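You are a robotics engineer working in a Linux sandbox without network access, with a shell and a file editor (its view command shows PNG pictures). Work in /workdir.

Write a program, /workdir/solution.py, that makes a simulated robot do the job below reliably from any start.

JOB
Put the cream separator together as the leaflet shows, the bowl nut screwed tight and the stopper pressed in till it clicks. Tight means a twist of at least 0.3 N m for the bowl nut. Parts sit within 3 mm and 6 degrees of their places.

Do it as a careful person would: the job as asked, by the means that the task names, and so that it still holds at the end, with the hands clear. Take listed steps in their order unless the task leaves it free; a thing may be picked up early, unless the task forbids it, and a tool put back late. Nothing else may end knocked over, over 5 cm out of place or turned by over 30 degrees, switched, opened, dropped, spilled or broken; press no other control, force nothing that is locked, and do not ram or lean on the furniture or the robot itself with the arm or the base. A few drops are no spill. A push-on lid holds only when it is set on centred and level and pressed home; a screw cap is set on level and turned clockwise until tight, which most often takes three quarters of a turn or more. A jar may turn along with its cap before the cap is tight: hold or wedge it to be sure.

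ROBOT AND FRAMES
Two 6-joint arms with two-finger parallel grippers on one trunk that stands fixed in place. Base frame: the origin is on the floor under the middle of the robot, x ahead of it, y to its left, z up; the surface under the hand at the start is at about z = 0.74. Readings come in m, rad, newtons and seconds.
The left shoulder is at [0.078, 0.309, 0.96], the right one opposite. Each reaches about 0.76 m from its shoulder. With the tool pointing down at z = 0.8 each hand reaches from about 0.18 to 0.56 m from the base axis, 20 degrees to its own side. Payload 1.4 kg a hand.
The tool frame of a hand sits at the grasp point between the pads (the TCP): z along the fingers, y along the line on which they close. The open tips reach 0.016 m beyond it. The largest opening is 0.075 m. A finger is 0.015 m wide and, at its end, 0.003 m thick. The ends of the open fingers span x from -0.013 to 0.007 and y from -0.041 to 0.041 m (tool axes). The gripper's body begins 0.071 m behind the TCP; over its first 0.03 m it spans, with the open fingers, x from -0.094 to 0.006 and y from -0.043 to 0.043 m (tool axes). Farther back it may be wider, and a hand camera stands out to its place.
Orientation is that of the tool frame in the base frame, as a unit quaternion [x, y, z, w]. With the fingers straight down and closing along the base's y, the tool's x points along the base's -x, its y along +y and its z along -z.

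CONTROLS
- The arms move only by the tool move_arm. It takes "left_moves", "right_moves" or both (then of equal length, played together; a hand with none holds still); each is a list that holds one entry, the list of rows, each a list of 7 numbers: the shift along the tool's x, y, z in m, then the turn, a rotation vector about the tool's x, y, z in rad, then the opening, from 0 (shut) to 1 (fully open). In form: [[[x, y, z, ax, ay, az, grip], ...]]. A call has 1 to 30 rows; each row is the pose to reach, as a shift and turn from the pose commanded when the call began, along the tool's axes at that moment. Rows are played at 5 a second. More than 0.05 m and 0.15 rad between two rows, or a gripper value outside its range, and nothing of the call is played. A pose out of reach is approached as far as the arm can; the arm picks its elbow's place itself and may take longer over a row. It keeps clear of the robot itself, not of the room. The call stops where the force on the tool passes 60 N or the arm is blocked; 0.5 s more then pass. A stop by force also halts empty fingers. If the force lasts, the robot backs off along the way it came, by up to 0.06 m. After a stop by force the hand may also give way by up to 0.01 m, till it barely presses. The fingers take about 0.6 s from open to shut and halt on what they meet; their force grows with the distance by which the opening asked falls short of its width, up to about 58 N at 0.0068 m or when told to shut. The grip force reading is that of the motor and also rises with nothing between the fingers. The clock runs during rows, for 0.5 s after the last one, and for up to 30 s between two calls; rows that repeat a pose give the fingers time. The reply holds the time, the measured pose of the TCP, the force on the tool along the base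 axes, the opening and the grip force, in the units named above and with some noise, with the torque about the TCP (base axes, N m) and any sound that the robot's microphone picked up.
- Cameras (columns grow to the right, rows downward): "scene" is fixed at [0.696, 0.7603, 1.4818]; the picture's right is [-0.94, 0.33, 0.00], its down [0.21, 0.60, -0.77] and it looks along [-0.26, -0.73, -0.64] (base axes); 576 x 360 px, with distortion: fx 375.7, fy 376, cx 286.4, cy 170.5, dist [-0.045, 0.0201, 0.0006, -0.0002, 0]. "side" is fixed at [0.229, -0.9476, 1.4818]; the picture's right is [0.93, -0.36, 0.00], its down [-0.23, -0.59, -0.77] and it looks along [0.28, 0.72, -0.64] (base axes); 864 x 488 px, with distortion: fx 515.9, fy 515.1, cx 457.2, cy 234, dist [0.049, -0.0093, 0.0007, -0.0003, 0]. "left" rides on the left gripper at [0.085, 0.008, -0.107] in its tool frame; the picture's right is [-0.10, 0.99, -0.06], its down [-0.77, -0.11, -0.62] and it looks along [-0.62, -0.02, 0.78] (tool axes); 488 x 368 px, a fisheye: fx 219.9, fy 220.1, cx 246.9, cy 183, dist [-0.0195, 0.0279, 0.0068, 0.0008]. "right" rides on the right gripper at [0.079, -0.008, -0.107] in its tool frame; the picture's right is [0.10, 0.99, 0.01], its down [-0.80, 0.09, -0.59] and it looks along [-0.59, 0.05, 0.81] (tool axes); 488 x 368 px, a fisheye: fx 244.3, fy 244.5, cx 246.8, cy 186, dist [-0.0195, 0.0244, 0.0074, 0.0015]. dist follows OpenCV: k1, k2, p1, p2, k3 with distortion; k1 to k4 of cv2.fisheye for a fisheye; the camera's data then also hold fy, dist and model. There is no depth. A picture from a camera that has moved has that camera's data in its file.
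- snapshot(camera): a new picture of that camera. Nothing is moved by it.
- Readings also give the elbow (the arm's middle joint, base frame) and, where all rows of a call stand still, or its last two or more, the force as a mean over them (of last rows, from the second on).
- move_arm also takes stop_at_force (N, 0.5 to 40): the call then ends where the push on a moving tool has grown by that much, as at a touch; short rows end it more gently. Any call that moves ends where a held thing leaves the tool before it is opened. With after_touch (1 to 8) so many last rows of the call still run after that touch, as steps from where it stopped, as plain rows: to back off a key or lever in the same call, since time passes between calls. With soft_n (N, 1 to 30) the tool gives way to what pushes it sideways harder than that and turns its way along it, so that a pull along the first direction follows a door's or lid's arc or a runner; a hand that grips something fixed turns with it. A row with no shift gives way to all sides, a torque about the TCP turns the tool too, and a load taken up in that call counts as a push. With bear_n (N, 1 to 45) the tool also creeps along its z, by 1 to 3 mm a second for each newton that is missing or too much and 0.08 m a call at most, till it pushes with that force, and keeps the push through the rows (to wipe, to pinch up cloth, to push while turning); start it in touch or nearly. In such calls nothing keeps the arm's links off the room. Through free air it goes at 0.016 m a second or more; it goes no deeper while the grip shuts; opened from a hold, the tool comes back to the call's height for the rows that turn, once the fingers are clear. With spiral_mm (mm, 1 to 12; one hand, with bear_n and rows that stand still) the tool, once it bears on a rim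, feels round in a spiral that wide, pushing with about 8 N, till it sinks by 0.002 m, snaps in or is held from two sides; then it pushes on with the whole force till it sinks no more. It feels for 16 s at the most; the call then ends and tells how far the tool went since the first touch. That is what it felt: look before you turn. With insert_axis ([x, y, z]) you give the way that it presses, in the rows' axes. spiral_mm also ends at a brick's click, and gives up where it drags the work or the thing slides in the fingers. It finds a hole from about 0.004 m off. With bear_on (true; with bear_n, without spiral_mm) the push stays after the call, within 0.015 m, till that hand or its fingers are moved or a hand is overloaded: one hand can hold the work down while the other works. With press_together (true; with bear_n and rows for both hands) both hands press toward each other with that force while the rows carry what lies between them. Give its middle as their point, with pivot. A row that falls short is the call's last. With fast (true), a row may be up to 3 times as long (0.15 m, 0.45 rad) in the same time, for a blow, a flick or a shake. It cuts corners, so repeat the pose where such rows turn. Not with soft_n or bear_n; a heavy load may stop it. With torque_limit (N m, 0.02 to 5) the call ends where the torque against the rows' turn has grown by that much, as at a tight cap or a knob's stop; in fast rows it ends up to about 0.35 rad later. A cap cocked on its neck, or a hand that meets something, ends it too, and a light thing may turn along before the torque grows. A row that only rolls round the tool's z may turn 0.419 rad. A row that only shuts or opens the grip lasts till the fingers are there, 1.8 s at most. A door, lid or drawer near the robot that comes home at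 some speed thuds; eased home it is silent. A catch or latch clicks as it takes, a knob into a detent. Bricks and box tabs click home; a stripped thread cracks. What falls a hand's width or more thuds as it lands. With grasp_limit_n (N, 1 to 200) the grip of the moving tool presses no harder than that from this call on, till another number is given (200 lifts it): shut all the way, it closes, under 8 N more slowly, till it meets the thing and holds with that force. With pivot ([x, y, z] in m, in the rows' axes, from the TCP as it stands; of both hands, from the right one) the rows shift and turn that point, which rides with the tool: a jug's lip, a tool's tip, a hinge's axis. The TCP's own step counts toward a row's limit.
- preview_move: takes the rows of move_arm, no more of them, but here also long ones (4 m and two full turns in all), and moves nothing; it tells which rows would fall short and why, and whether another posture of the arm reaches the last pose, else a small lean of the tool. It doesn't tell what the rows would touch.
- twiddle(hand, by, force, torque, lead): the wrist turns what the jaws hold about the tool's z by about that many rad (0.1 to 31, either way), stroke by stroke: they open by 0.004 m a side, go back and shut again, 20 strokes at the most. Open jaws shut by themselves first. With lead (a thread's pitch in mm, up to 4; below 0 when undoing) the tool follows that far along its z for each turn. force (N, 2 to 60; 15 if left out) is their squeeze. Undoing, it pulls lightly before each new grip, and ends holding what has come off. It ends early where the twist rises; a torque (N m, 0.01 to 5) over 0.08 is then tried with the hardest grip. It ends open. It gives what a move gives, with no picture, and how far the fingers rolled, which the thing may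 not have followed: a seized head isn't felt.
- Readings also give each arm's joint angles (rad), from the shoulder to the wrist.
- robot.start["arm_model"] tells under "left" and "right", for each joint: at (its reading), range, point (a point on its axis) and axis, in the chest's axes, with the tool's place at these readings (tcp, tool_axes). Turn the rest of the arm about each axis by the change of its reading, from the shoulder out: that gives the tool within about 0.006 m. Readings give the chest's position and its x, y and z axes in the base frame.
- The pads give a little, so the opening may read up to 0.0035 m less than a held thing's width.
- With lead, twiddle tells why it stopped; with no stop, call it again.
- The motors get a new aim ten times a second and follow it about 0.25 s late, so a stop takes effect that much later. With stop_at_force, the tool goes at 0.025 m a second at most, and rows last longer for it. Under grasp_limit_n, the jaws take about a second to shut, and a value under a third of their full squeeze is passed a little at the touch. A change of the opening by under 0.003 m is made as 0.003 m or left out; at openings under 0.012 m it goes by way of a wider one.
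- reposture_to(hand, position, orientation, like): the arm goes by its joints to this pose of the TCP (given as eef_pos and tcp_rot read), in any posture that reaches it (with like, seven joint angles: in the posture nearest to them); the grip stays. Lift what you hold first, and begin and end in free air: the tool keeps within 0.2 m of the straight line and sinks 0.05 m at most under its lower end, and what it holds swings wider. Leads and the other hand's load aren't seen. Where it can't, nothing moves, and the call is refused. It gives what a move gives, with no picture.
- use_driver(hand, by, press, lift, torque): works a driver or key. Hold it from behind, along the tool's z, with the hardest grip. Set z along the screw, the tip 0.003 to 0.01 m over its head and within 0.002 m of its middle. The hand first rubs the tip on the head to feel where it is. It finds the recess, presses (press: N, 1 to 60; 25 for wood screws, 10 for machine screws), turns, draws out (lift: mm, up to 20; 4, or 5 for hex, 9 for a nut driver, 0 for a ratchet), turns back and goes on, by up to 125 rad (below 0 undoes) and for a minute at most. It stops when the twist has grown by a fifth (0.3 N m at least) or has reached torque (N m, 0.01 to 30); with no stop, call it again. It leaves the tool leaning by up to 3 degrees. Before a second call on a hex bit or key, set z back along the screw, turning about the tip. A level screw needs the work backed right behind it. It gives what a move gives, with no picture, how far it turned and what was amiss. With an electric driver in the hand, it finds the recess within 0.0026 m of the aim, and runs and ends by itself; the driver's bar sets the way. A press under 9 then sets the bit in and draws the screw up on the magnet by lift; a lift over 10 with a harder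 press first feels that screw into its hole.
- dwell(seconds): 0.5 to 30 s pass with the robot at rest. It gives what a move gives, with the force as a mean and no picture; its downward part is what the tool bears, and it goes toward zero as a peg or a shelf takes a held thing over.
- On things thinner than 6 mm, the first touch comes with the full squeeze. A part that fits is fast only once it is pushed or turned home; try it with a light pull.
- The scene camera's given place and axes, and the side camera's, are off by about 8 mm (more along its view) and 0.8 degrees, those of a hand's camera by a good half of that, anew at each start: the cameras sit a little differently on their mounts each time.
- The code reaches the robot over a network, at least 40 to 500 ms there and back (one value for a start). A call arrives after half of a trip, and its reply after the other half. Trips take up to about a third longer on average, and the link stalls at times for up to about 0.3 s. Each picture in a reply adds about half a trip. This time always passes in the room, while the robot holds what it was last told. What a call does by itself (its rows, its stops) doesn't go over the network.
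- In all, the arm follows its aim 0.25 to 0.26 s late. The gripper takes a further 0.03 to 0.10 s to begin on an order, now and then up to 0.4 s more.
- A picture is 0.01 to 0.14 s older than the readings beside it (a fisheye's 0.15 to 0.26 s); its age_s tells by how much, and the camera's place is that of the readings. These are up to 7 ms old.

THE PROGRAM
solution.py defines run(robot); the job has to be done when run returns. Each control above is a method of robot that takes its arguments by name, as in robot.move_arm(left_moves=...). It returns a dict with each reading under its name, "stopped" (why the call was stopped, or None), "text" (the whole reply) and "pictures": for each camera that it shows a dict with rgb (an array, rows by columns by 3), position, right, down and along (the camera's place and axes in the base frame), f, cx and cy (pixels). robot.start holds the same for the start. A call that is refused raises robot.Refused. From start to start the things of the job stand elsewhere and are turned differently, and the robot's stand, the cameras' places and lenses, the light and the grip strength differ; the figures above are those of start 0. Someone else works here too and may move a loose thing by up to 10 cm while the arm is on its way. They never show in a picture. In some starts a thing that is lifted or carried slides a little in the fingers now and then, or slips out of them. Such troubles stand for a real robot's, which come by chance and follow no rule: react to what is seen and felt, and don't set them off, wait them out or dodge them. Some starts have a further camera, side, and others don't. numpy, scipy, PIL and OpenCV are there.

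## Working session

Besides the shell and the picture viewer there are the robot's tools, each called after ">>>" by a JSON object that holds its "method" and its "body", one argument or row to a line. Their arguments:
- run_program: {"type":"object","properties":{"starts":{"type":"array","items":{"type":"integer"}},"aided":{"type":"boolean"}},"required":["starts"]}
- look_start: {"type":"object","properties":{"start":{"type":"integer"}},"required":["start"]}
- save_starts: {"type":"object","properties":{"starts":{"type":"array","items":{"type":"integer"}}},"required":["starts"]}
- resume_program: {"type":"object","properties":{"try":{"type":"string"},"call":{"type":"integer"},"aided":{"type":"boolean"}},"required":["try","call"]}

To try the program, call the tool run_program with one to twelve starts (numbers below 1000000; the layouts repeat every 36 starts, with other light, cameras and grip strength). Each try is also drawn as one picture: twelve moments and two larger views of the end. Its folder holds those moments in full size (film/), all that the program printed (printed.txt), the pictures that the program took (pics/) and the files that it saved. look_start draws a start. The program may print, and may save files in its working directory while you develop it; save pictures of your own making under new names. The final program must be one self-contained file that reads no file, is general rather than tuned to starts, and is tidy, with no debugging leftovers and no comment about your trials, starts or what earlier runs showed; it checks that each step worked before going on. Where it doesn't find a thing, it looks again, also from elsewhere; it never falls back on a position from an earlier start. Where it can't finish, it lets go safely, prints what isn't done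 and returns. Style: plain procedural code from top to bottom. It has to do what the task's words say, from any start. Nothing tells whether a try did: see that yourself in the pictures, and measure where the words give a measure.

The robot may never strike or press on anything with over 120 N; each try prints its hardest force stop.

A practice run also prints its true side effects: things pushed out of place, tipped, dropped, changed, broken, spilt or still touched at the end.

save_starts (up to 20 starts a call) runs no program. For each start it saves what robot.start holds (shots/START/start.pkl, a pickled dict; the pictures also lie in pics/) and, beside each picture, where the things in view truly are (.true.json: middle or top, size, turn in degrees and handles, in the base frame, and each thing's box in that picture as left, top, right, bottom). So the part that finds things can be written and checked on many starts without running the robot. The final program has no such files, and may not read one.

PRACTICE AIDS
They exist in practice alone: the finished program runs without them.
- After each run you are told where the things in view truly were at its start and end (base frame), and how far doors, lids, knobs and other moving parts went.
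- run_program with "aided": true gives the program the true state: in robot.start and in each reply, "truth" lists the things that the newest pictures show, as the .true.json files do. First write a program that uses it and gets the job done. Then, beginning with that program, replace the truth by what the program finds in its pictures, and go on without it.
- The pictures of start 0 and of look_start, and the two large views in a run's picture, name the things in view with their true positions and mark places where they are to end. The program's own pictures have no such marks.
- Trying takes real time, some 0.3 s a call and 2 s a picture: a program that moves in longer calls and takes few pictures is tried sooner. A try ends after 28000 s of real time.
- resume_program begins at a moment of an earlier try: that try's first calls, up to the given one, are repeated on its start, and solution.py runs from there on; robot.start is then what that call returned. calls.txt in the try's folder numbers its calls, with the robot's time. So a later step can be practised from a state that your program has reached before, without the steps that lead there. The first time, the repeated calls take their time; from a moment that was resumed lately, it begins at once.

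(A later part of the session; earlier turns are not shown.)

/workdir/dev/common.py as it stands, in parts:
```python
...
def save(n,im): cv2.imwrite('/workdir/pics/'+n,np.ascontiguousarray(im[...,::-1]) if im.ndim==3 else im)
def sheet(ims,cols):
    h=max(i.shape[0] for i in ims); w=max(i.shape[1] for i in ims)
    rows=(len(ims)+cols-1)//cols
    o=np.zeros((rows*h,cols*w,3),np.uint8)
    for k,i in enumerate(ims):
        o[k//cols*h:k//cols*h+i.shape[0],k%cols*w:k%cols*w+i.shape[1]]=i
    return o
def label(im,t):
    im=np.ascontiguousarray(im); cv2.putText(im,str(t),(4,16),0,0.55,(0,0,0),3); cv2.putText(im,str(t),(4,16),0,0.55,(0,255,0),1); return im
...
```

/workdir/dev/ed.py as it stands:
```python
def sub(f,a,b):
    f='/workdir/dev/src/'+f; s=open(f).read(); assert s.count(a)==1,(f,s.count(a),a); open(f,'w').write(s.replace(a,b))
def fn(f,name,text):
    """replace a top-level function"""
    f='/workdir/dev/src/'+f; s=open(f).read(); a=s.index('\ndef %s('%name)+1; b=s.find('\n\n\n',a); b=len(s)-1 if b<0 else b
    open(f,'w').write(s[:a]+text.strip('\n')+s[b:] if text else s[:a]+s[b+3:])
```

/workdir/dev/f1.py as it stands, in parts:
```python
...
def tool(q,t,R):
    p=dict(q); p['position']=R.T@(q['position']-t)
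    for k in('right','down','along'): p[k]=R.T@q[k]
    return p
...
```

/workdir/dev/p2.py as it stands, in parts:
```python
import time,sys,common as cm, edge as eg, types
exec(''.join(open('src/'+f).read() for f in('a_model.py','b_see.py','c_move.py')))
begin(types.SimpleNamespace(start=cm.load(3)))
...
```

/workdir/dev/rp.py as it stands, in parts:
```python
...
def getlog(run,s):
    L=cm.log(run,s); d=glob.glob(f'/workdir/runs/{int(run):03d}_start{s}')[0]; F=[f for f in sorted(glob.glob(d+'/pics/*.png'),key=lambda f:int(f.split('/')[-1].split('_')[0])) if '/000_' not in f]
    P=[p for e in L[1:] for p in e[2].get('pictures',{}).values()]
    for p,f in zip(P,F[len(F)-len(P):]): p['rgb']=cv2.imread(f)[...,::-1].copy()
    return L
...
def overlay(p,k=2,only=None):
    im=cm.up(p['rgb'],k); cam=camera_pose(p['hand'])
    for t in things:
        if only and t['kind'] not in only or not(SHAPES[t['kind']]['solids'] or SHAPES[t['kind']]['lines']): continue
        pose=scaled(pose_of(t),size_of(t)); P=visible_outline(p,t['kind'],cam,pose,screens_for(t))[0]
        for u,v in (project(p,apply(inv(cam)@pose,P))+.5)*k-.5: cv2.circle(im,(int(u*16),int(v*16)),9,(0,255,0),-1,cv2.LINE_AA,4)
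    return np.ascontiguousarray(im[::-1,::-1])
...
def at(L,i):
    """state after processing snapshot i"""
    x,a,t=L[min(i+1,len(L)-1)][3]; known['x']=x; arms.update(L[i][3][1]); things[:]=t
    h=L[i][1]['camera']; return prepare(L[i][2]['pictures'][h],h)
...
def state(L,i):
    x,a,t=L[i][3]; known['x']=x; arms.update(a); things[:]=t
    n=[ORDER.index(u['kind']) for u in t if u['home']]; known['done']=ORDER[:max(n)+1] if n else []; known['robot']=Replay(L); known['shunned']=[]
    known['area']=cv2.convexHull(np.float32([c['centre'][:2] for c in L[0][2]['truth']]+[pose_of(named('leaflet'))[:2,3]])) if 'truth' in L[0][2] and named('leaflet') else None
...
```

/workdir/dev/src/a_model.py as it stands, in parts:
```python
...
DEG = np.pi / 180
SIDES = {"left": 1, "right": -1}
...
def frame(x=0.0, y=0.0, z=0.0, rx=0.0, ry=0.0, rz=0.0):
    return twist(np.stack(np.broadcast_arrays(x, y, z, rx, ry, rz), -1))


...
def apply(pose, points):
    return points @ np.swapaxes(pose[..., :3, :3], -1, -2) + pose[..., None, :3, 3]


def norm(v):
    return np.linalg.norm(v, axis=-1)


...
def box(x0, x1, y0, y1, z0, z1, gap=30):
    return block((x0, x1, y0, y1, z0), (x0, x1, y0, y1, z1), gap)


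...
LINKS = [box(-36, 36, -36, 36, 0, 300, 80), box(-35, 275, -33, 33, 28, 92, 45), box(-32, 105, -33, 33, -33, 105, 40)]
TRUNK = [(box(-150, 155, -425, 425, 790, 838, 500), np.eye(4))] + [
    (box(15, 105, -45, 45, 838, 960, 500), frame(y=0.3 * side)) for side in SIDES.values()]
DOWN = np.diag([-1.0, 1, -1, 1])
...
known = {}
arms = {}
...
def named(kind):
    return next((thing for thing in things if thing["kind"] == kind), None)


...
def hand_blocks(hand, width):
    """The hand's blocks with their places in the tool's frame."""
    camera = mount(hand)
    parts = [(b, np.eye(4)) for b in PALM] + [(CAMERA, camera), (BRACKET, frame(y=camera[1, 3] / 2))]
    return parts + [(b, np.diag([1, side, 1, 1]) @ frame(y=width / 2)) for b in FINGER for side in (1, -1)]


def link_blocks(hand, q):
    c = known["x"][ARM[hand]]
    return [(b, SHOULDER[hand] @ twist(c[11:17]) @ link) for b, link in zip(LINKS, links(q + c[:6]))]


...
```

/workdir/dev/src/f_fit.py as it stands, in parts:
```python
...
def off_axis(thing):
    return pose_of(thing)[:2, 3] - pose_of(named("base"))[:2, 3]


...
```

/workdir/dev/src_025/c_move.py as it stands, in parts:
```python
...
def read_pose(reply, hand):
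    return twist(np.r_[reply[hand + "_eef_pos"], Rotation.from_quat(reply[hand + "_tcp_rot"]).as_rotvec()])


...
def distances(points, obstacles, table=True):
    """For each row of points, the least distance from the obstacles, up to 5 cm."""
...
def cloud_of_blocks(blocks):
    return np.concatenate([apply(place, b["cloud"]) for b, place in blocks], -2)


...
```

```bash
cd /workdir/dev; cat > z1.py <<'E'
exec(open('rp.py').read())
np.set_printoptions(precision=0,suppress=True,linewidth=200)
import glob
R=[]
for run in (18,19,20,21,26):
  for d in sorted(glob.glob('../runs/%03d_start*'%run)):
    s=d.split('start')[1]
    try: L=cm.log(run,s)
    except Exception: continue
    last=None
    for i,e in enumerate(L[:-1]):
        if e[0]!='move_arm': continue
        h=[k for k in e[1] if k.endswith('_moves')][0][:-6]
        if e[2][h+'_eef_pos'][0]>.33: continue
        state(L,i+1); tool=read_pose(e[2],h); bl=hand_blocks(h,arms[h]['width'])
        dd=np.array([distances(apply(tool,cloud_of_blocks([b]))[None],TRUNK,False)[0] for b in bl]+[distances(cloud_of_blocks([b])[None],TRUNK,False)[0] for b in link_blocks(h,arms[h]['q'])[1:]])
        f='would meet' in e[2]['text']
        if dd.min()<.033 and (f or last is None or norm(last-tool[:3,3])>.01):
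            last=tool[:3,3]; P=cloud_of_blocks(bl); k=distances(apply(tool,P)[:,None],TRUNK,False).argmin()
            R.append((dd.min(),run,s,i,'STOP' if f else '    ',dd*1e3,P[k]*1e3,apply(tool,P)[k]*1e3,round(arms[h]['width']*1e3)))
for r in sorted(R,key=lambda r:r[0]): print(*r[1:])
E
python z1.py
```

```text
19 106 538      [48. 50.  9. 37. 50. 50. 50. 49. 50. 47. 50. 50.] [ 113.  -22. -116.] [ 114. -351.  922.] 32
19 106 541      [48. 50. 11. 38. 50. 50. 50. 50. 50. 48. 50. 50.] [ 113.  -22. -116.] [ 116. -352.  891.] 32
19 106 545      [49. 50. 11. 38. 50. 50. 50. 50. 50. 50. 50. 50.] [ 113.  -22. -116.] [ 116. -352.  925.] 14
21 115 204      [50. 50. 11. 37. 50. 50. 50. 50. 50. 50. 50. 50.] [ 117.   26. -119.] [166.  35. 849.] 75
18 100 146      [49. 50. 11. 24. 50. 50. 49. 50. 43. 50. 50. 50.] [ 111.   19. -123.] [166.  47. 820.] 75
18 24 520      [50. 50. 12. 31. 50. 50. 50. 50. 50. 50. 50. 50.] [ 110.    6. -119.] [166.  -6. 850.] 54
21 115 212      [50. 50. 13. 32. 50. 50. 50. 50. 50. 50. 50. 50.] [ 117.   26. -119.] [168.  37. 838.] 54
21 115 208      [50. 50. 13. 30. 50. 50. 50. 50. 50. 50. 50. 50.] [ 117.   26. -119.] [168.  34. 806.] 75
26 126 324      [50. 50. 14. 32. 50. 50. 50. 50. 50. 50. 50. 50.] [ 116.   -3. -122.] [169. 107. 805.] 56
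26 126 328      [50. 50. 14. 33. 50. 50. 50. 50. 50. 50. 50. 50.] [ 116.   -3. -122.] [169. 109. 837.] 30
18 24 511      [50. 50. 14. 32. 50. 50. 50. 50. 50. 50. 50. 50.] [ 110.    6. -119.] [167.  -7. 852.] 54
26 126 321      [50. 50. 15. 33. 50. 50. 50. 50. 50. 50. 50. 50.] [ 116.   -3. -122.] [170. 109. 834.] 56
26 124 202      [27. 46. 40. 38. 35. 50. 17. 50. 15. 50. 50. 50.] [ 11.  59. -64.] [170. 162. 829.] 75
26 124 269      [50. 50. 15. 40. 50. 50. 50. 50. 50. 50. 50. 50.] [ 114.   -5. -121.] [120. 299. 900.] 75
26 120 246 STOP [30. 47. 50. 50. 29. 50. 16. 50. 16. 50. 50. 50.] [  9.  59. -50.] [171. 135. 829.] 75
26 124 273      [50. 50. 16. 41. 50. 50. 50. 50. 50. 50. 50. 50.] [ 114.   -5. -121.] [121. 299. 934.] 55
26 124 228      [31. 50. 50. 50. 27. 50. 17. 50. 17. 50. 50. 50.] [ -5.  55. -41.] [171. 233. 855.] 75
26 120 243      [31. 47. 50. 50. 30. 50. 17. 50. 17. 50. 50. 50.] [  9.  59. -50.] [172. 135. 829.] 75
26 124 231 STOP [31. 50. 50. 50. 27. 50. 17. 50. 17. 50. 50. 50.] [ -5.  55. -41.] [172. 233. 855.] 75
26 124 170      [29. 50. 39. 37. 42. 50. 20. 50. 17. 50. 50. 50.] [ 11.  59. -64.] [172.  60. 854.] 75
26 124 266      [50. 50. 17. 42. 50. 50. 50. 50. 50. 50. 50. 50.] [ 114.   -5. -121.] [122. 301. 945.] 75
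21 111 330      [20. 38. 44. 42. 50. 35. 50. 18. 50. 17. 50. 50.] [ 11. -49. -64.] [ 172. -131.  833.] 55
18 100 151      [50. 50. 17. 35. 50. 50. 50. 50. 50. 50. 50. 50.] [ 111.   19. -123.] [172.  46. 855.] 54
26 124 158 STOP [34. 50. 50. 50. 50. 46. 50. 19. 50. 19. 50. 50.] [-68. -59. -50.] [174. 104. 856.] 75
26 124 173      [28. 41. 41. 39. 44. 50. 22. 50. 19. 50. 50. 45.] [ 11.  59. -64.] [174.  60. 815.] 75
18 24 519      [50. 50. 19. 34. 50. 50. 50. 50. 50. 50. 50. 50.] [ 110.    6. -119.] [174. -18. 848.] 0
26 120 213      [30. 50. 27. 43. 36. 50. 22. 50. 19. 50. 50. 50.] [ 11.  59. -64.] [174. 101. 841.] 75
21 111 326      [24. 47. 48. 46. 50. 37. 50. 21. 50. 20. 50. 50.] [ 11. -49. -64.] [ 175. -134.  854.] 55
26 124 199      [36. 50. 42. 50. 34. 50. 20. 50. 20. 50. 50. 50.] [  9.  59. -50.] [171. 167. 858.] 75
18 24 584      [50. 50. 20. 28. 50. 50. 50. 50. 50. 50. 50. 50.] [ 108.  -22. -119.] [159.   1. 858.] 54
21 119 298      [31. 50. 22. 38. 50. 50. 50. 32. 50. 28. 50. 50.] [ 96.   1. -97.] [177. 152. 857.] 55
26 120 281      [44. 50. 50. 50. 27. 50. 22. 50. 26. 50. 50. 50.] [-58.  55. -41.] [177. 202. 854.] 75
26 120 240      [48. 50. 50. 50. 29. 50. 22. 50. 33. 50. 50. 50.] [  8.  52. -32.] [177. 140. 853.] 75
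21 113 334      [22. 41. 31. 32. 50. 50. 50. 36. 50. 34. 50. 50.] [  8. -45. -90.] [ 176. -131.  860.] 27
26 120 176 STOP [38. 50. 50. 50. 47. 50. 22. 50. 22. 50. 50. 50.] [-68.  59. -50.] [176. -18. 860.] 75
26 124 166 STOP [38. 50. 50. 50. 50. 50. 22. 50. 22. 48. 50. 50.] [-68.  59. -50.] [177.  69. 858.] 75
18 24 522      [50. 50. 22. 33. 50. 50. 50. 50. 50. 50. 50. 50.] [ 110.    6. -119.] [168. -11. 860.] 54
21 113 330      [23. 38. 33. 34. 50. 46. 50. 26. 50. 23. 50. 34.] [  8. -45. -90.] [ 178. -132.  830.] 52
26 124 238      [50. 50. 23. 47. 50. 50. 50. 50. 50. 50. 50. 50.] [ 114.   -5. -121.] [128. 264. 900.] 75
26 120 183      [36. 50. 50. 50. 40. 50. 24. 50. 23. 50. 50. 50.] [-82.  59. -57.] [178.  65. 854.] 75
26 124 235      [50. 50. 23. 49. 50. 50. 50. 50. 50. 50. 50. 50.] [ 114.   -5. -121.] [128. 265. 942.] 75
21 113 243      [50. 50. 23. 31. 50. 50. 50. 50. 50. 50. 50. 50.] [ 110.   10. -112.] [157.  98. 861.] 75
26 123 231      [50. 50. 23. 38. 50. 50. 49. 50. 46. 50. 50. 50.] [ 121.    6. -119.] [178.  32. 857.] 74
26 120 251      [37. 50. 50. 50. 36. 50. 24. 50. 24. 50. 50. 50.] [  9.  48. -50.] [179. 133. 859.] 54
26 124 243      [50. 50. 24. 49. 50. 50. 50. 50. 50. 50. 50. 50.] [ 114.   -5. -121.] [129. 264. 935.] 55
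21 111 336      [24. 50. 45. 44. 50. 48. 50. 31. 50. 30. 50. 50.] [  8. -45. -66.] [ 177. -126.  862.] 29
26 125 164      [50. 50. 24. 42. 50. 50. 50. 50. 50. 50. 50. 50.] [ 111.   25. -121.] [179.  74. 837.] 75
26 120 109      [50. 50. 25. 45. 50. 50. 50. 50. 50. 50. 50. 50.] [ 116.   33. -118.] [180.  46. 826.] 75
26 120 113      [50. 50. 25. 49. 50. 50. 50. 50. 50. 50. 50. 50.] [ 116.   33. -118.] [180.  48. 859.] 53
21 110 312      [50. 50. 25. 40. 50. 50. 50. 50. 50. 50. 50. 50.] [ 111.   -1. -119.] [173.  48. 863.] 75
21 113 849      [50. 50. 25. 48. 50. 50. 50. 50. 50. 50. 50. 50.] [ 93.  12. -92.] [148. -35. 863.] 47
18 105 229      [50. 50. 26. 48. 50. 50. 50. 50. 50. 50. 50. 50.] [ 91.  23. -88.] [159. 376. 864.] 75
26 120 210      [47. 50. 50. 50. 36. 50. 26. 50. 31. 50. 50. 50.] [  8.  55. -41.] [181. 103. 860.] 75
21 113 327      [26. 46. 36. 37. 50. 50. 50. 30. 50. 27. 50. 50.] [  8. -45. -90.] [ 181. -133.  856.] 52
18 100 143      [50. 50. 27. 32. 50. 50. 50. 50. 46. 50. 50. 50.] [ 111.   19. -123.] [169.  47. 865.] 75
18 105 199      [37. 50. 45. 44. 50. 50. 29. 50. 27. 50. 50. 44.] [ 11.  59. -64.] [182. 263. 818.] 75
19 107 515      [29. 44. 50. 50. 50. 50. 35. 50. 27. 50. 50. 50.] [-95.  38. -64.] [175. -80. 865.] 32
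26 124 206      [32. 50. 44. 50. 47. 50. 29. 50. 28. 50. 50. 50.] [ 11.  49. -64.] [183. 159. 861.] 55
18 102 206      [50. 50. 28. 49. 50. 50. 50. 50. 50. 50. 50. 50.] [ 116.   20. -119.] [179. 396. 866.] 75
26 124 177      [29. 46. 40. 38. 50. 50. 31. 50. 28. 50. 50. 50.] [ 11.  49. -64.] [183.  59. 848.] 55
18 105 196      [40. 50. 47. 45. 50. 50. 31. 50. 28. 50. 50. 50.] [ 11.  59. -64.] [183. 265. 863.] 75
26 124 233      [50. 50. 50. 50. 29. 50. 29. 50. 50. 50. 50. 50.] [  2.  44. -13.] [184. 242. 867.] 75
18 105 142      [40. 50. 50. 50. 50. 50. 50. 45. 50. 29. 50. 50.] [-95. -59. -64.] [184. 127. 851.] 75
18 24 448      [50. 50. 30. 40. 50. 50. 50. 50. 50. 50. 50. 50.] [ 110.    6. -119.] [185. -56. 845.] 53
18 24 508      [50. 50. 30. 39. 50. 50. 50. 50. 50. 50. 50. 50.] [ 93.   7. -98.] [185.   6. 859.] 54
26 120 277      [50. 50. 50. 50. 31. 50. 31. 50. 45. 50. 50. 50.] [-38.  48. -22.] [186. 206. 868.] 75
26 120 217      [36. 50. 50. 50. 46. 50. 32. 50. 31. 50. 50. 50.] [ 10.  49. -57.] [186.  96. 865.] 54
26 124 155      [50. 50. 50. 50. 50. 48. 50. 31. 50. 38. 50. 50.] [-58. -55. -41.] [182. 103. 869.] 75
18 24 580      [50. 50. 31. 48. 50. 50. 50. 50. 50. 50. 50. 50.] [ 90. -21. -98.] [175.  -4. 869.] 54
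26 124 163      [50. 50. 50. 50. 50. 50. 31. 50. 37. 50. 50. 50.] [-58.  55. -41.] [186.  71. 866.] 75
26 123 263      [37. 50. 50. 50. 50. 50. 38. 50. 31. 50. 50. 50.] [-82.  59. -57.] [186.  90. 864.] 75
26 123 418      [50. 50. 31. 48. 50. 50. 50. 50. 50. 50. 50. 50.] [ 122.    6. -118.] [ 186. -161.  851.] 52
26 120 105      [50. 50. 31. 50. 50. 50. 50. 50. 50. 50. 50. 50.] [ 116.   33. -118.] [179.  48. 869.] 75
26 120 180      [48. 50. 50. 50. 42. 50. 32. 50. 32. 50. 50. 50.] [-45.  55. -41.] [186.  30. 870.] 75
18 104 243      [41. 50. 50. 50. 50. 50. 35. 50. 32. 50. 50. 46.] [ 11.  58. -64.] [187. 292. 814.] 74
21 111 239      [36. 50. 50. 50. 50. 50. 50. 40. 50. 33. 50. 50.] [-82. -59. -57.] [188. 156. 862.] 75
26 124 353      [33. 50. 33. 33. 50. 50. 36. 50. 33. 50. 50. 48.] [ 112.    7. -115.] [ 188. -140.  833.] 52
26 124 350      [34. 50. 33. 36. 50. 50. 37. 50. 34. 50. 50. 50.] [ 112.    7. -115.] [ 188. -140.  858.] 52
```

```bash
cd /workdir/dev; head -40 q3.py; ls ../shots | tr '\n' ' '; head -30 c6.py
```

```text
exec(open('rp.py').read())
O=[]
def say(*a): O.append(a)
def setup(s):
    R=types.SimpleNamespace(start=cm.load(s)); begin(R); tr=cm.truth(s); T,k=eg.things(tr); D=dict(T); yaw=(tr[-1]['yaw']+90)*DEG; z=D['hopper'][2]
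    known['x'][:2]=k,z; S=frame(*D['stopper'][:2],z,rz=yaw)
    add_thing('base','table',S@frame(.075*k,-.145*k),STANDING); add_thing('rack','table',S@frame(-.0415*k,.1195*k),STANDING); add_thing('leaflet','table',S@frame(.275*k,.03),STANDING)
    for (n,c),t in zip(T,tr): add_thing(KN.get(n,n),'table',frame(*c,rz=t['yaw']*DEG),STANDING)
    known["area"] = cv2.convexHull(np.float32([pose_of(thing)[:2, 3] for thing in things]))
if __name__=='__main__':
  for s in map(int,sys.argv[1:]):
    setup(s); o=[]; t0=time.time()
    for kind in ORDER:
        T=[t for t in things if t['kind']==kind and t['parent']=='table']
        if not T: o.append(kind+'?'); add_thing(kind,'base',seat_of(kind),STANDING); known['done'].append(kind); continue
        t=max(T,key=lambda t:pose_of(t)[0,3])
        try: choose(t)
        except Trouble: pass
        b=O[-1]
        if b[2]<.1 or kind=='stopper': o.append('%s %s%d:%.0f%s%s'%(kind[:7],b[3][0].upper(),b[5],b[2]*1000,'(%d)'%b[6] if 'spout' in kind and b[6] else '',' relay' if b[7] is not False else ''))
        if kind in RACKED: add_thing("peg", "table", frame(*pose_of(t)[:2, 3], known["x"][TABLE]), STANDING)
        attach(t,'base',seat_of(kind),STANDING); known['done'].append(kind)
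    def take_hold(*a): raise Trouble
    for f,a in ((take_knob,(named('stopper'),50)),(straighten,(named('milk spout'),)),(straighten,(named('cream spout'),))):
        try: f(*a)
        except Trouble: b=O[-1]; o.append('| %s%.0f:%.0f'%(b[3][0].upper(),b[4],b[2]*1000))
    print(s,'%.0fs'%(time.time()-t0),*o,flush=True)
0 1 10 11 12 13 14 15 16 17 18 19 2 20 21 22 23 24 25 26 27 28 29 3 30 31 32 33 34 35 4 5 6 7 8 9 from c5 import *
from xlib import ik
for st in(3,1,4):
    P=list(pickle.load(open(f'cal{st}.pkl','rb')).values())
    for h in SIDE:
        Q=[p for p in P if p['cam']==h]
        for a,b in zip(Q,Q[1:]): b['dir']=np.tanh((b['q']-a['q'])/0.01)
        S=Q[45:]; Q=[p for p in Q[1:45] if p['fit']>0.6 and p['n']>450]
        tq=[torque(h,p['q']) for p in Q]
        mt=np.mean([p['R'].T@(p['given']['position']-p['tcp']) for p in Q],0); mR=Rot.from_matrix([p['R'].T@Rc(p['given']) for p in Q]).mean().as_matrix()
        for p in Q+S:
            R=Rc(p['given'])@mR.T; p['a']=ik(h,p['given']['position']-R@mt,R)
        def res(x,mode,raw=False,Q=Q):
            o=[]
            for p in Q:
                tt=p.setdefault('tq',None)
                if tt is None: tt=p['tq']=torque(h,p['q'])
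                t,R=fk(h,p['a']+x[:6]+x[12:18]*tt+(mode>0)*x[24:30]*p['dir']+(mode>1)*x[30:36]*np.tanh(tt/0.03))
                c=t+R@(mt+x[6:9]); Rr=R@rv(x[9:12])@mR
                c=rv(x[21:24])@(c-[.06,.3*SIDE[h],.92])+[.06,.3*SIDE[h],.92]+x[18:21]; Rr=rv(x[21:24])@Rr
                Z=rz(p['q'][0]).T; dr=vr(Rc(p)@Rr.T)
                o.append(np.r_[Z@(p['position']-c+np.cross(dr,t-c))*1e3,Z@np.degrees(dr)*4])
            if raw: return np.array(o)/[1,1,1,4,4,4]
            return np.r_[np.ravel(o)*2,x[:6]/.05,x[6:9]/.004,x[9:12]/.008,x[12:18]/.03,x[18:21]/.015,x[21:24]/.02,x[24:]/.005]
        for mode in(0,1,2):
            r=least_squares(res,np.zeros(36),args=(mode,),loss='soft_l1'); x=r.x; e=res(x,mode,True)
            print(st,h,len(Q),mode,'res',(1.48*np.median(abs(e),0)).round(2))
        print('   dq',np.degrees(x[:6]).round(1),'m',(x[6:9]*1e3).round(1),np.degrees(x[9:12]).round(1),'c',np.degrees(x[12:18]).round(2),(x[18:21]*1e3).round(1),np.degrees(x[21:24]).round(1),'\n   bl',(x[24:]*1e3).round(1))
        if st==3 and h=='left':
            e=res(x,0,True,S)
```

```bash
cd /workdir/dev; (timeout 280 python q3.py 12 16 3 5 28 33 7 18 > /tmp/qa.txt &) ; sleep 3; python - <<'E'
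from ed import *
sub('a_model.py','''TRUNK = [(box(-150, 155, -425, 425, 790, 838, 500), np.eye(4))] + [
    (box(15, 105, -45, 45, 838, 960, 500), frame(y=0.3 * side)) for side in SIDES.values()]''','''TRUNK = [(box(-150, 164, -434, 434, 781, 847, 500), np.eye(4))] + [
    (box(10, 112, -52, 52, 847, 960, 500), frame(y=0.3 * side)) for side in SIDES.values()]''')
E
timeout 280 python q3.py 12 16 3 5 28 33 7 18 > /tmp/qb.txt; sleep 5; cat /tmp/qa.txt; echo; cat /tmp/qb.txt
```

```text
12 7s stopper L45:245 | R25:495 | L50:280 | R50:150
16 9s disc L5:87 float L50:97 stopper L35:270 | R25:496 | L50:235 | R50:169
3 8s stopper L40:265 | R40:425 | L50:186 | R50:215
5 7s stopper L45:245 | R30:471 | L50:204 | R50:187
28 7s stopper L30:298 | L25:498 | L50:184 | R50:200
33 8s stopper L35:281 | L30:464 | L50:202 | R50:183
7 8s stopper L50:225 | R25:493 | L50:204 | R50:173
18 14s cream s L40:42 relay stopper L45:244 | L45:387 | L50:175 | R50:219

12 9s disc R45:84 stopper L45:245 | R25:495 | L50:280 | R50:150
16 8s disc L5:87 float L50:97 stopper L35:270 | R25:496 | L50:235 | R50:169
3 7s stopper L40:265 | R40:425 | L50:186 | R50:215
5 6s stopper L45:245 | R30:471 | L50:204 | R50:187
28 7s stopper L30:298 | L25:498 | L50:184 | R50:200
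33 8s stopper L35:281 | L30:464 | L50:202 | R50:183
7 8s stopper L50:225 | R25:493 | L50:204 | R50:173
18 14s cream s L40:42 relay stopper L45:244 | L45:387 | L50:175 | R50:219
```

```bash
cd /workdir/dev; cat > fin.py <<'E'
# fin.py runs: true and estimated final offsets of the stack from the axis
exec(open('rp.py').read())
E=[]
for run in map(int,sys.argv[1:]):
  for d in sorted(glob.glob('../runs/%03d_start*'%run)):
    s=d.split('start')[1]
    try: L=cm.log(run,s)
    except Exception: continue
    state(L,len(L)-1); k=known['x'][0]; last={}; cones=[]
    if len(known['done'])<16: continue
    for i,e in enumerate(L):
        if e[0]!='snapshot': continue
        for t in e[2].get('truth',[]):
            c=np.array(t['centre'][:2])-('spout' in t['name'])*.0366*k*np.array([np.cos(t['yaw']*DEG),np.sin(t['yaw']*DEG)]); last[t['name']]=c,t['yaw']
            if i>len(L)-150 and any(w in t['name'] for w in('spindle','nut','cone','hood','brass')): cones.append(c)
    ax=np.mean(cones,0); yaw=[t['yaw'] for t in L[0][2]['truth'] if 'cone' in t['name']][0]+90; o=[]
    for w,kind in (('chamber','float chamber'),('blue','float'),('hopper','hopper'),('stopper','stopper')):
        v=[v[0] for m,v in last.items() if w in m][0]; o.append('%s %4.1f,%4.1f (%4.1f,%4.1f)'%(w[:4],*(v-ax)*1e3,*off_axis(named(kind))*1e3)); E.append(np.r_[v-ax,off_axis(named(kind))]*1e3)
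    print(run,s,*o,'spouts',*[round((v[1]-yaw-a+180)%360-180) for w,a in(('white',110),('yellow',-110)) for m,v in last.items() if w in m],'max %.1f'%max(norm(e[:2]) for e in E[-4:]))
E=np.array(E).reshape(-1,4,4); print('rms err',np.sqrt(((E[...,:2]-E[...,2:])**2).mean(0)).round(2).tolist())
E
python fin.py 18 19 20 21 26
```

```text
18 24 cham  0.9, 2.9 ( 0.6, 1.8) blue  0.9, 4.9 ( 0.2, 0.8) hopp  0.9, 2.9 ( 0.8, 1.0) stop  0.9, 2.9 ( 0.6, 1.1) spouts 1 -10 max 5.0
19 101 cham  1.5, 0.6 (-0.1,-0.0) blue  0.5, 0.6 (-0.7,-0.2) hopp  0.5,-0.4 (-0.5,-0.7) stop  0.5,-0.4 (-0.6,-0.6) spouts 2 0 max 1.6
19 106 cham  1.1, 0.8 ( 0.5, 1.7) blue  1.1, 1.8 ( 0.1, 0.6) hopp  0.1,-0.2 (-0.2, 0.6) stop  0.1,-0.2 (-0.6, 0.8) spouts 1 -1 max 2.1
19 107 cham -1.4, 0.0 (-1.8,-0.4) blue -0.4, 0.0 (-0.5,-0.4) hopp  0.6, 1.0 (-1.0,-0.2) stop  0.6, 1.0 ( 0.9, 0.9) spouts 0 0 max 1.4
19 4 cham  2.3,-1.0 ( 1.1,-1.5) blue  1.3, 0.0 ( 0.5,-0.7) hopp  1.3, 0.0 ( 0.6,-1.3) stop  1.3, 0.0 ( 0.3,-1.4) spouts 1 0 max 2.5
20 108 cham -1.3,-0.0 (-1.3, 0.1) blue  0.7,-1.0 (-0.4,-0.6) hopp  0.7,-1.0 (-0.3,-1.1) stop  0.7,-1.0 (-0.5,-1.3) spouts -2 0 max 1.3
20 114 cham -1.0, 0.9 (-1.0, 0.6) blue -2.0, 1.9 (-0.3,-0.1) hopp  0.0,-0.1 (-0.0,-0.1) stop  0.0,-0.1 (-0.1,-0.0) spouts 3 1 max 2.8
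20 118 cham  1.0,-0.2 (-0.0, 0.8) blue  0.0,-0.2 (-1.1, 1.4) hopp  1.0, 0.8 (-0.8, 1.7) stop  1.0, 0.8 (-0.7, 1.5) spouts 0 -1 max 1.3
21 109 cham -0.6, 0.0 ( 0.8,-0.3) blue -1.6,-1.0 ( 0.6,-0.0) hopp  0.4, 1.0 ( 1.4, 0.5) stop  0.4, 1.0 ( 0.8, 0.2) spouts 1 0 max 1.9
21 110 cham  1.2, 0.8 (-0.0, 0.7) blue  0.2, 0.8 ( 0.4, 0.1) hopp  2.2, 0.8 ( 0.4, 0.1) stop  2.2, 0.8 ( 2.7, 1.9) spouts 1 1 max 2.3
21 111 cham -0.2,-0.7 (-0.3, 1.0) blue -1.2, 1.3 (-0.9, 1.6) hopp -0.2, 0.3 (-0.7, 1.7) stop -0.2, 0.3 (-0.0, 1.5) spouts 1 1 max 1.8
21 115 cham -0.2,-0.2 (-0.6,-1.0) blue  0.8, 0.8 (-0.6,-0.8) hopp -0.2,-0.2 (-1.3,-1.0) stop -0.2,-0.2 (-1.0,-0.8) spouts -1 0 max 1.1
21 116 cham  0.2,-1.0 (-0.4,-0.6) blue  0.2,-2.0 (-0.1,-0.4) hopp  0.2,-0.0 (-0.3,-0.2) stop  0.2,-0.0 (-0.8,-0.6) spouts 1 1 max 2.0
21 119 cham  1.2, 0.1 ( 1.0,-0.5) blue  1.2,-0.9 ( 1.3,-1.1) hopp  2.2, 0.1 ( 1.7,-0.8) stop  2.2, 0.1 ( 1.3,-1.3) spouts 1 0 max 2.2
26 112 cham  2.0, 2.3 ( 1.6, 0.1) blue  1.0, 2.3 ( 0.6, 0.1) hopp  1.0, 2.3 ( 0.4, 0.6) stop  1.0, 2.3 ( 1.9,-0.8) spouts -1 -1 max 3.0
26 120 cham -0.1, 0.9 (-0.4, 0.2) blue -2.1, 0.9 ( 0.1,-0.3) hopp  0.9,-0.1 ( 0.1,-0.6) stop  0.9,-0.1 ( 0.9,-0.3) spouts 0 1 max 2.3
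26 121 cham  1.4,-0.2 ( 0.8,-0.2) blue  0.4,-0.2 ( 0.5, 0.8) hopp  1.4,-0.2 ( 0.4, 0.1) stop  1.4,-0.2 (-0.1,-0.4) spouts 1 0 max 1.4
26 122 cham  0.4,-0.9 ( 0.4,-0.4) blue -0.6,-0.9 (-0.4,-0.6) hopp -0.6,-1.9 (-1.0,-1.1) stop -0.6,-1.9 (-0.2,-0.7) spouts 0 1 max 2.0
26 123 cham  0.9,-2.2 ( 0.0,-1.7) blue  0.9,-2.2 ( 0.2,-1.2) hopp  1.9,-2.2 ( 0.3,-1.8) stop  1.9,-2.2 (-0.2,-2.0) spouts 0 0 max 2.9
26 124 cham -0.9,-0.1 (-0.4,-0.3) blue  0.1,-1.1 (-0.3,-0.8) hopp -0.9,-0.1 (-1.1,-0.1) stop -0.9,-0.1 (-0.2,-0.1) spouts 0 -1 max 1.1
26 125 cham -0.5,-0.1 (-0.0,-0.5) blue  0.5,-0.1 ( 0.6,-0.1) hopp -1.5,-0.1 (-0.5,-0.5) stop -1.5,-0.1 (-1.1,-0.6) spouts 3 1 max 1.5
26 126 cham  1.5,-1.5 ( 0.5,-0.6) blue  0.5,-0.5 ( 0.4,-0.5) hopp -0.5,-2.5 (-0.2,-1.5) stop -0.5,-2.5 ( 3.0, 1.0) spouts 2 1 max 2.5
rms err [[0.76, 0.82], [0.98, 1.37], [0.96, 0.9], [1.18, 1.28]]
```

```bash
cd /workdir/dev; awk '$1>=630' ../runs/026_start112/out.txt | cut -c1-190; cat > z2.py <<'E'
exec(open('rp.py').read())
ims=[]
for s in (112,123):
    L=getlog(26,s); I=[i for i,e in enumerate(L) if e[0]=='snapshot'][-3:]
    for i in I:
        p=at(L,i); ims.append(cm.label(overlay(p,1),i))
cm.save('a.png',cm.sheet(ims,3))
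E
python z2.py
```

```text
630   look right [('cream s', 0.71), ('milk sp', 0.73), ('float c', 0.48), ('float', 0.51)]
630   released 0.60 -0.8 -0.7 2.0 lean 1.7 turn 15.0 T(507 7 914 yaw 129 tilt 0) 
630 HOME float
630 axis [0. 0.] [ 1.  -0.6] [ 0.5 -0.6] [ 1.  -0.7] [-0.6  0.1] [ 0.6 -0.2] [-0.5 -0.1] [ 0.2 -0.8] [-0.3 -0.2]
630 choose hopper 0.183 right 0 40 30 False
633   look right []
633 pick hopper right 0.5856488058192313 [-0.8  0.7  1.6  2.3  2.9 -0.4]
637   look right []
637 pick hopper right 0.483687646388501 [-1.1  0.2  1.1 -3.  -5.7 -3.2]
640   look right []
640  down 0.4524429772884687 [-0.4 -0.1 -0.7  0.4  0.1 14. ]
641  shut 0.0224 0.0236
644  hold 0.4191956957105651 [  0.6   0.    0.3  -5.3   1.  -13. ] 0.0224 T(654 -260 747 yaw 126 tilt 4)
648  hold 0.49937859286892056 [  4.3   0.2   3.5  -9.4  -4.8 -11.2] 0.0224 T(500 2 945 yaw 154 tilt 2)
648   above -7.7 -6.1 12.6 lean 1.6 turn 30.1 T(500 2 945 yaw 154 tilt 2) 
654   look left [('hopper', 0.49), ('cream s', 0.71), ('milk sp', 0.51)]
654   other 0.3 0.0 15.3 lean 0.2 turn 29.9 T(508 8 950 yaw 153 tilt 0) 
655   entry 0.7 0.4 10.3 lean 0.1 turn 30.0  
656   lowered 0.3 0.8 -1.2 lean 0.1 turn 30.2  F[1.7, 2.0, -1.6] M[-0.02, 0.05, -0.02]  
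661   look right [('hopper', 0.55)]
662   look left [('hopper', 0.43), ('cream s', 0.65), ('milk sp', 0.51)]
662   released 0.55 1.3 1.8 -0.8 lean 0.1 turn 30.2 T(509 10 934 yaw 154 tilt 0) 
662 HOME hopper
662 axis [0. 0.] [1.1 1. ] [ 1.2 -0.2] [ 0.6 -0.4] [ 1.3 -0.3] [-0.6  0.1] [ 0.6 -0.2] [-0.5 -0.1] [ 0.6 -0.1] [-0.3 -0.2]
662 choose stopper 0.239 left 0 45 30 False
665   look left [('cream s', 0.74), ('milk sp', 0.47), ('float c', 0.45)]
665 pick stopper left 0.4297294731467917 [ 2.6 -0.7 -1.6  1.6 -0.1  3.1]
668   look left [('cream s', 0.72), ('milk sp', 0.39), ('float c', 0.64)]
668  down 0.3505069833623012 [-0.2 -0.1 -0.8 -0.8 -7.7  4.6]
669  shut 0.0214 0.0226
672  hold 0.3627894582722341 [-0.  -0.1  0.9 -7.8  9.6  8.2] 0.0214 T(431 168 799 yaw -92 tilt 1)
676  hold 0.37933012959972595 [ 0.3 -0.2  1.4 -0.2  8.8  2.8] 0.0213 T(509 7 1029 yaw -63 tilt 3)
676   above 3.6 -4.3 86.3 lean 0.4 turn 30.1 T(509 7 1029 yaw -63 tilt 3) 
681   look right [('hopper', 0.51), ('stopper', 0.38)]
681   other -3.3 3.0 23.6 lean 1.2 turn 30.0 T(505 11 964 yaw -63 tilt 3) 
685   entry -0.3 -0.2 15.8 lean 0.3 turn 30.0  
686   lowered 1.8 -1.2 10.1 lean 0.7 turn 30.0  F[2.3, -1.4, 1.0] M[0.01, -0.01, 0.01]  
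687   lowered 2.1 -1.0 6.5 lean 0.8 turn 30.2  F[0.9, -1.3, 0.7] M[0.03, -0.01, -0.02]  
692   look left [('hopper', 0.48), ('stopper', 0.47)]
693   look right [('hopper', 0.51), ('stopper', 0.49)]
693   released 0.49 1.7 -1.0 -0.1 lean 0.7 turn 30.2 T(509 9 943 yaw -67 tilt 0) 
693 best hold stopper 0.41014918434400893 left 39.99999999999997
696   look left [('hopper', 0.52), ('stopper', 0.44)]
696 pick stopper left 0.4394112061719649 [-1.   0.9  0.   1.  -0.6  0.3]
699   look left [('hopper', 0.56), ('stopper', 0.47)]
699  down 0.4691399292230909 [ 3.1 -0.2  1.7  1.6  7.7  1.3]
701  shut 0.0214 0.0226
703   press 26 w 0.0214 -3.2 -1.3 -8.3 lean 0.5 turn 29.8  F[-0.3, 1.7, 11.4] M[-0.2, 0.06, -0.05]  heard: snap
705   relaxed 0.9 -2.5 -1.9 lean 0.9 turn 29.9  
710   look left [('hopper', 0.5), ('stopper', 0.42)]
711   look right [('hopper', 0.52), ('stopper', 0.53)]
711   released 0.53 0.1 -0.2 -1.7 lean 0.4 turn 29.9 T(509 10 942 yaw -67 tilt 0) 
711 HOME stopper
714   look left [('hopper', 0.5), ('cream s', 0.74), ('milk sp', 0.45), ('float c', 0.6)]
714   check milk spout -0.1 -0.2 -1.0 lean 0.3 turn -1.7 T(507 6 838 yaw 107 tilt 0) 
718   look right [('hopper', 0.56), ('cream s', 0.63), ('milk sp', 0.7), ('float c', 0.56)]
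718   check cream spout -0.4 1.3 0.5 lean 0.1 turn -0.5 T(509 8 872 yaw -113 tilt 0) 
718 axis [0. 0.] [1.8 1.6] [ 1.3 -0.1] [ 0.6 -0.8] [1.9 0.1] [-0.6  0.1] [1.2 1. ] [ 0.6 -0.2] [-0.5 -0.1] [1.2 0.2] [-0.3 -0.2]
718 best hold stopper 0.4118051050894083 left 39.99999999999997
721   look left [('hopper', 0.49), ('stopper', 0.41)]
721 pick stopper left 0.41434184952257663 [-3.2  0.7 -2.   4.6 -4.5 -0. ]
725   look left [('hopper', 0.55), ('stopper', 0.45)]
725  down 0.4529709054298292 [ 2.3 -0.4  1.2 -5.8  4.3  0.7]
727  shut 0.0213 0.0226
728   centre [-1.7 -1.6] [0.6, -0.1, -0.2]
729   centre [-1.7 -1.2] [2.6, -1.3, 1.9]
730   centre [-1.7 -0.8] [3.3, -0.1, 1.2]
731   centre [-1.3 -0.2] [2.6, -1.4, 2.2]
736   look left [('hopper', 0.49), ('stopper', 0.44)]
737   look right [('hopper', 0.53), ('cream s', 0.65), ('milk sp', 0.71), ('float c', 0.6)]
737   released 0.44 1.4 -1.1 -1.1 lean 1.1 turn 30.1 T(507 9 942 yaw -67 tilt 0) 
741   look left [('hopper', 0.49), ('cream s', 0.74), ('milk sp', 0.48), ('float c', 0.59)]
741   check milk spout -1.1 -0.3 -1.0 lean 0.3 turn -1.7 T(507 6 838 yaw 107 tilt 0) 
742   look right [('hopper', 0.56), ('cream s', 0.63), ('milk sp', 0.68), ('float c', 0.59)]
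742   check cream spout -0.8 1.3 0.5 lean 0.1 turn -0.5 T(509 8 872 yaw -113 tilt 0) 
742 axis [0. 0.] [0.4 0.6] [ 1.4 -0.1] [ 0.7 -1.3] [1.6 0.1] [-0.6  0.1] [ 1.9 -0.8] [ 0.6 -0.2] [-0.5 -0.1] [0.6 0.1] [-0.3 -0.2]
744 real 2972.5286729335785 cpu 152.777356059
```

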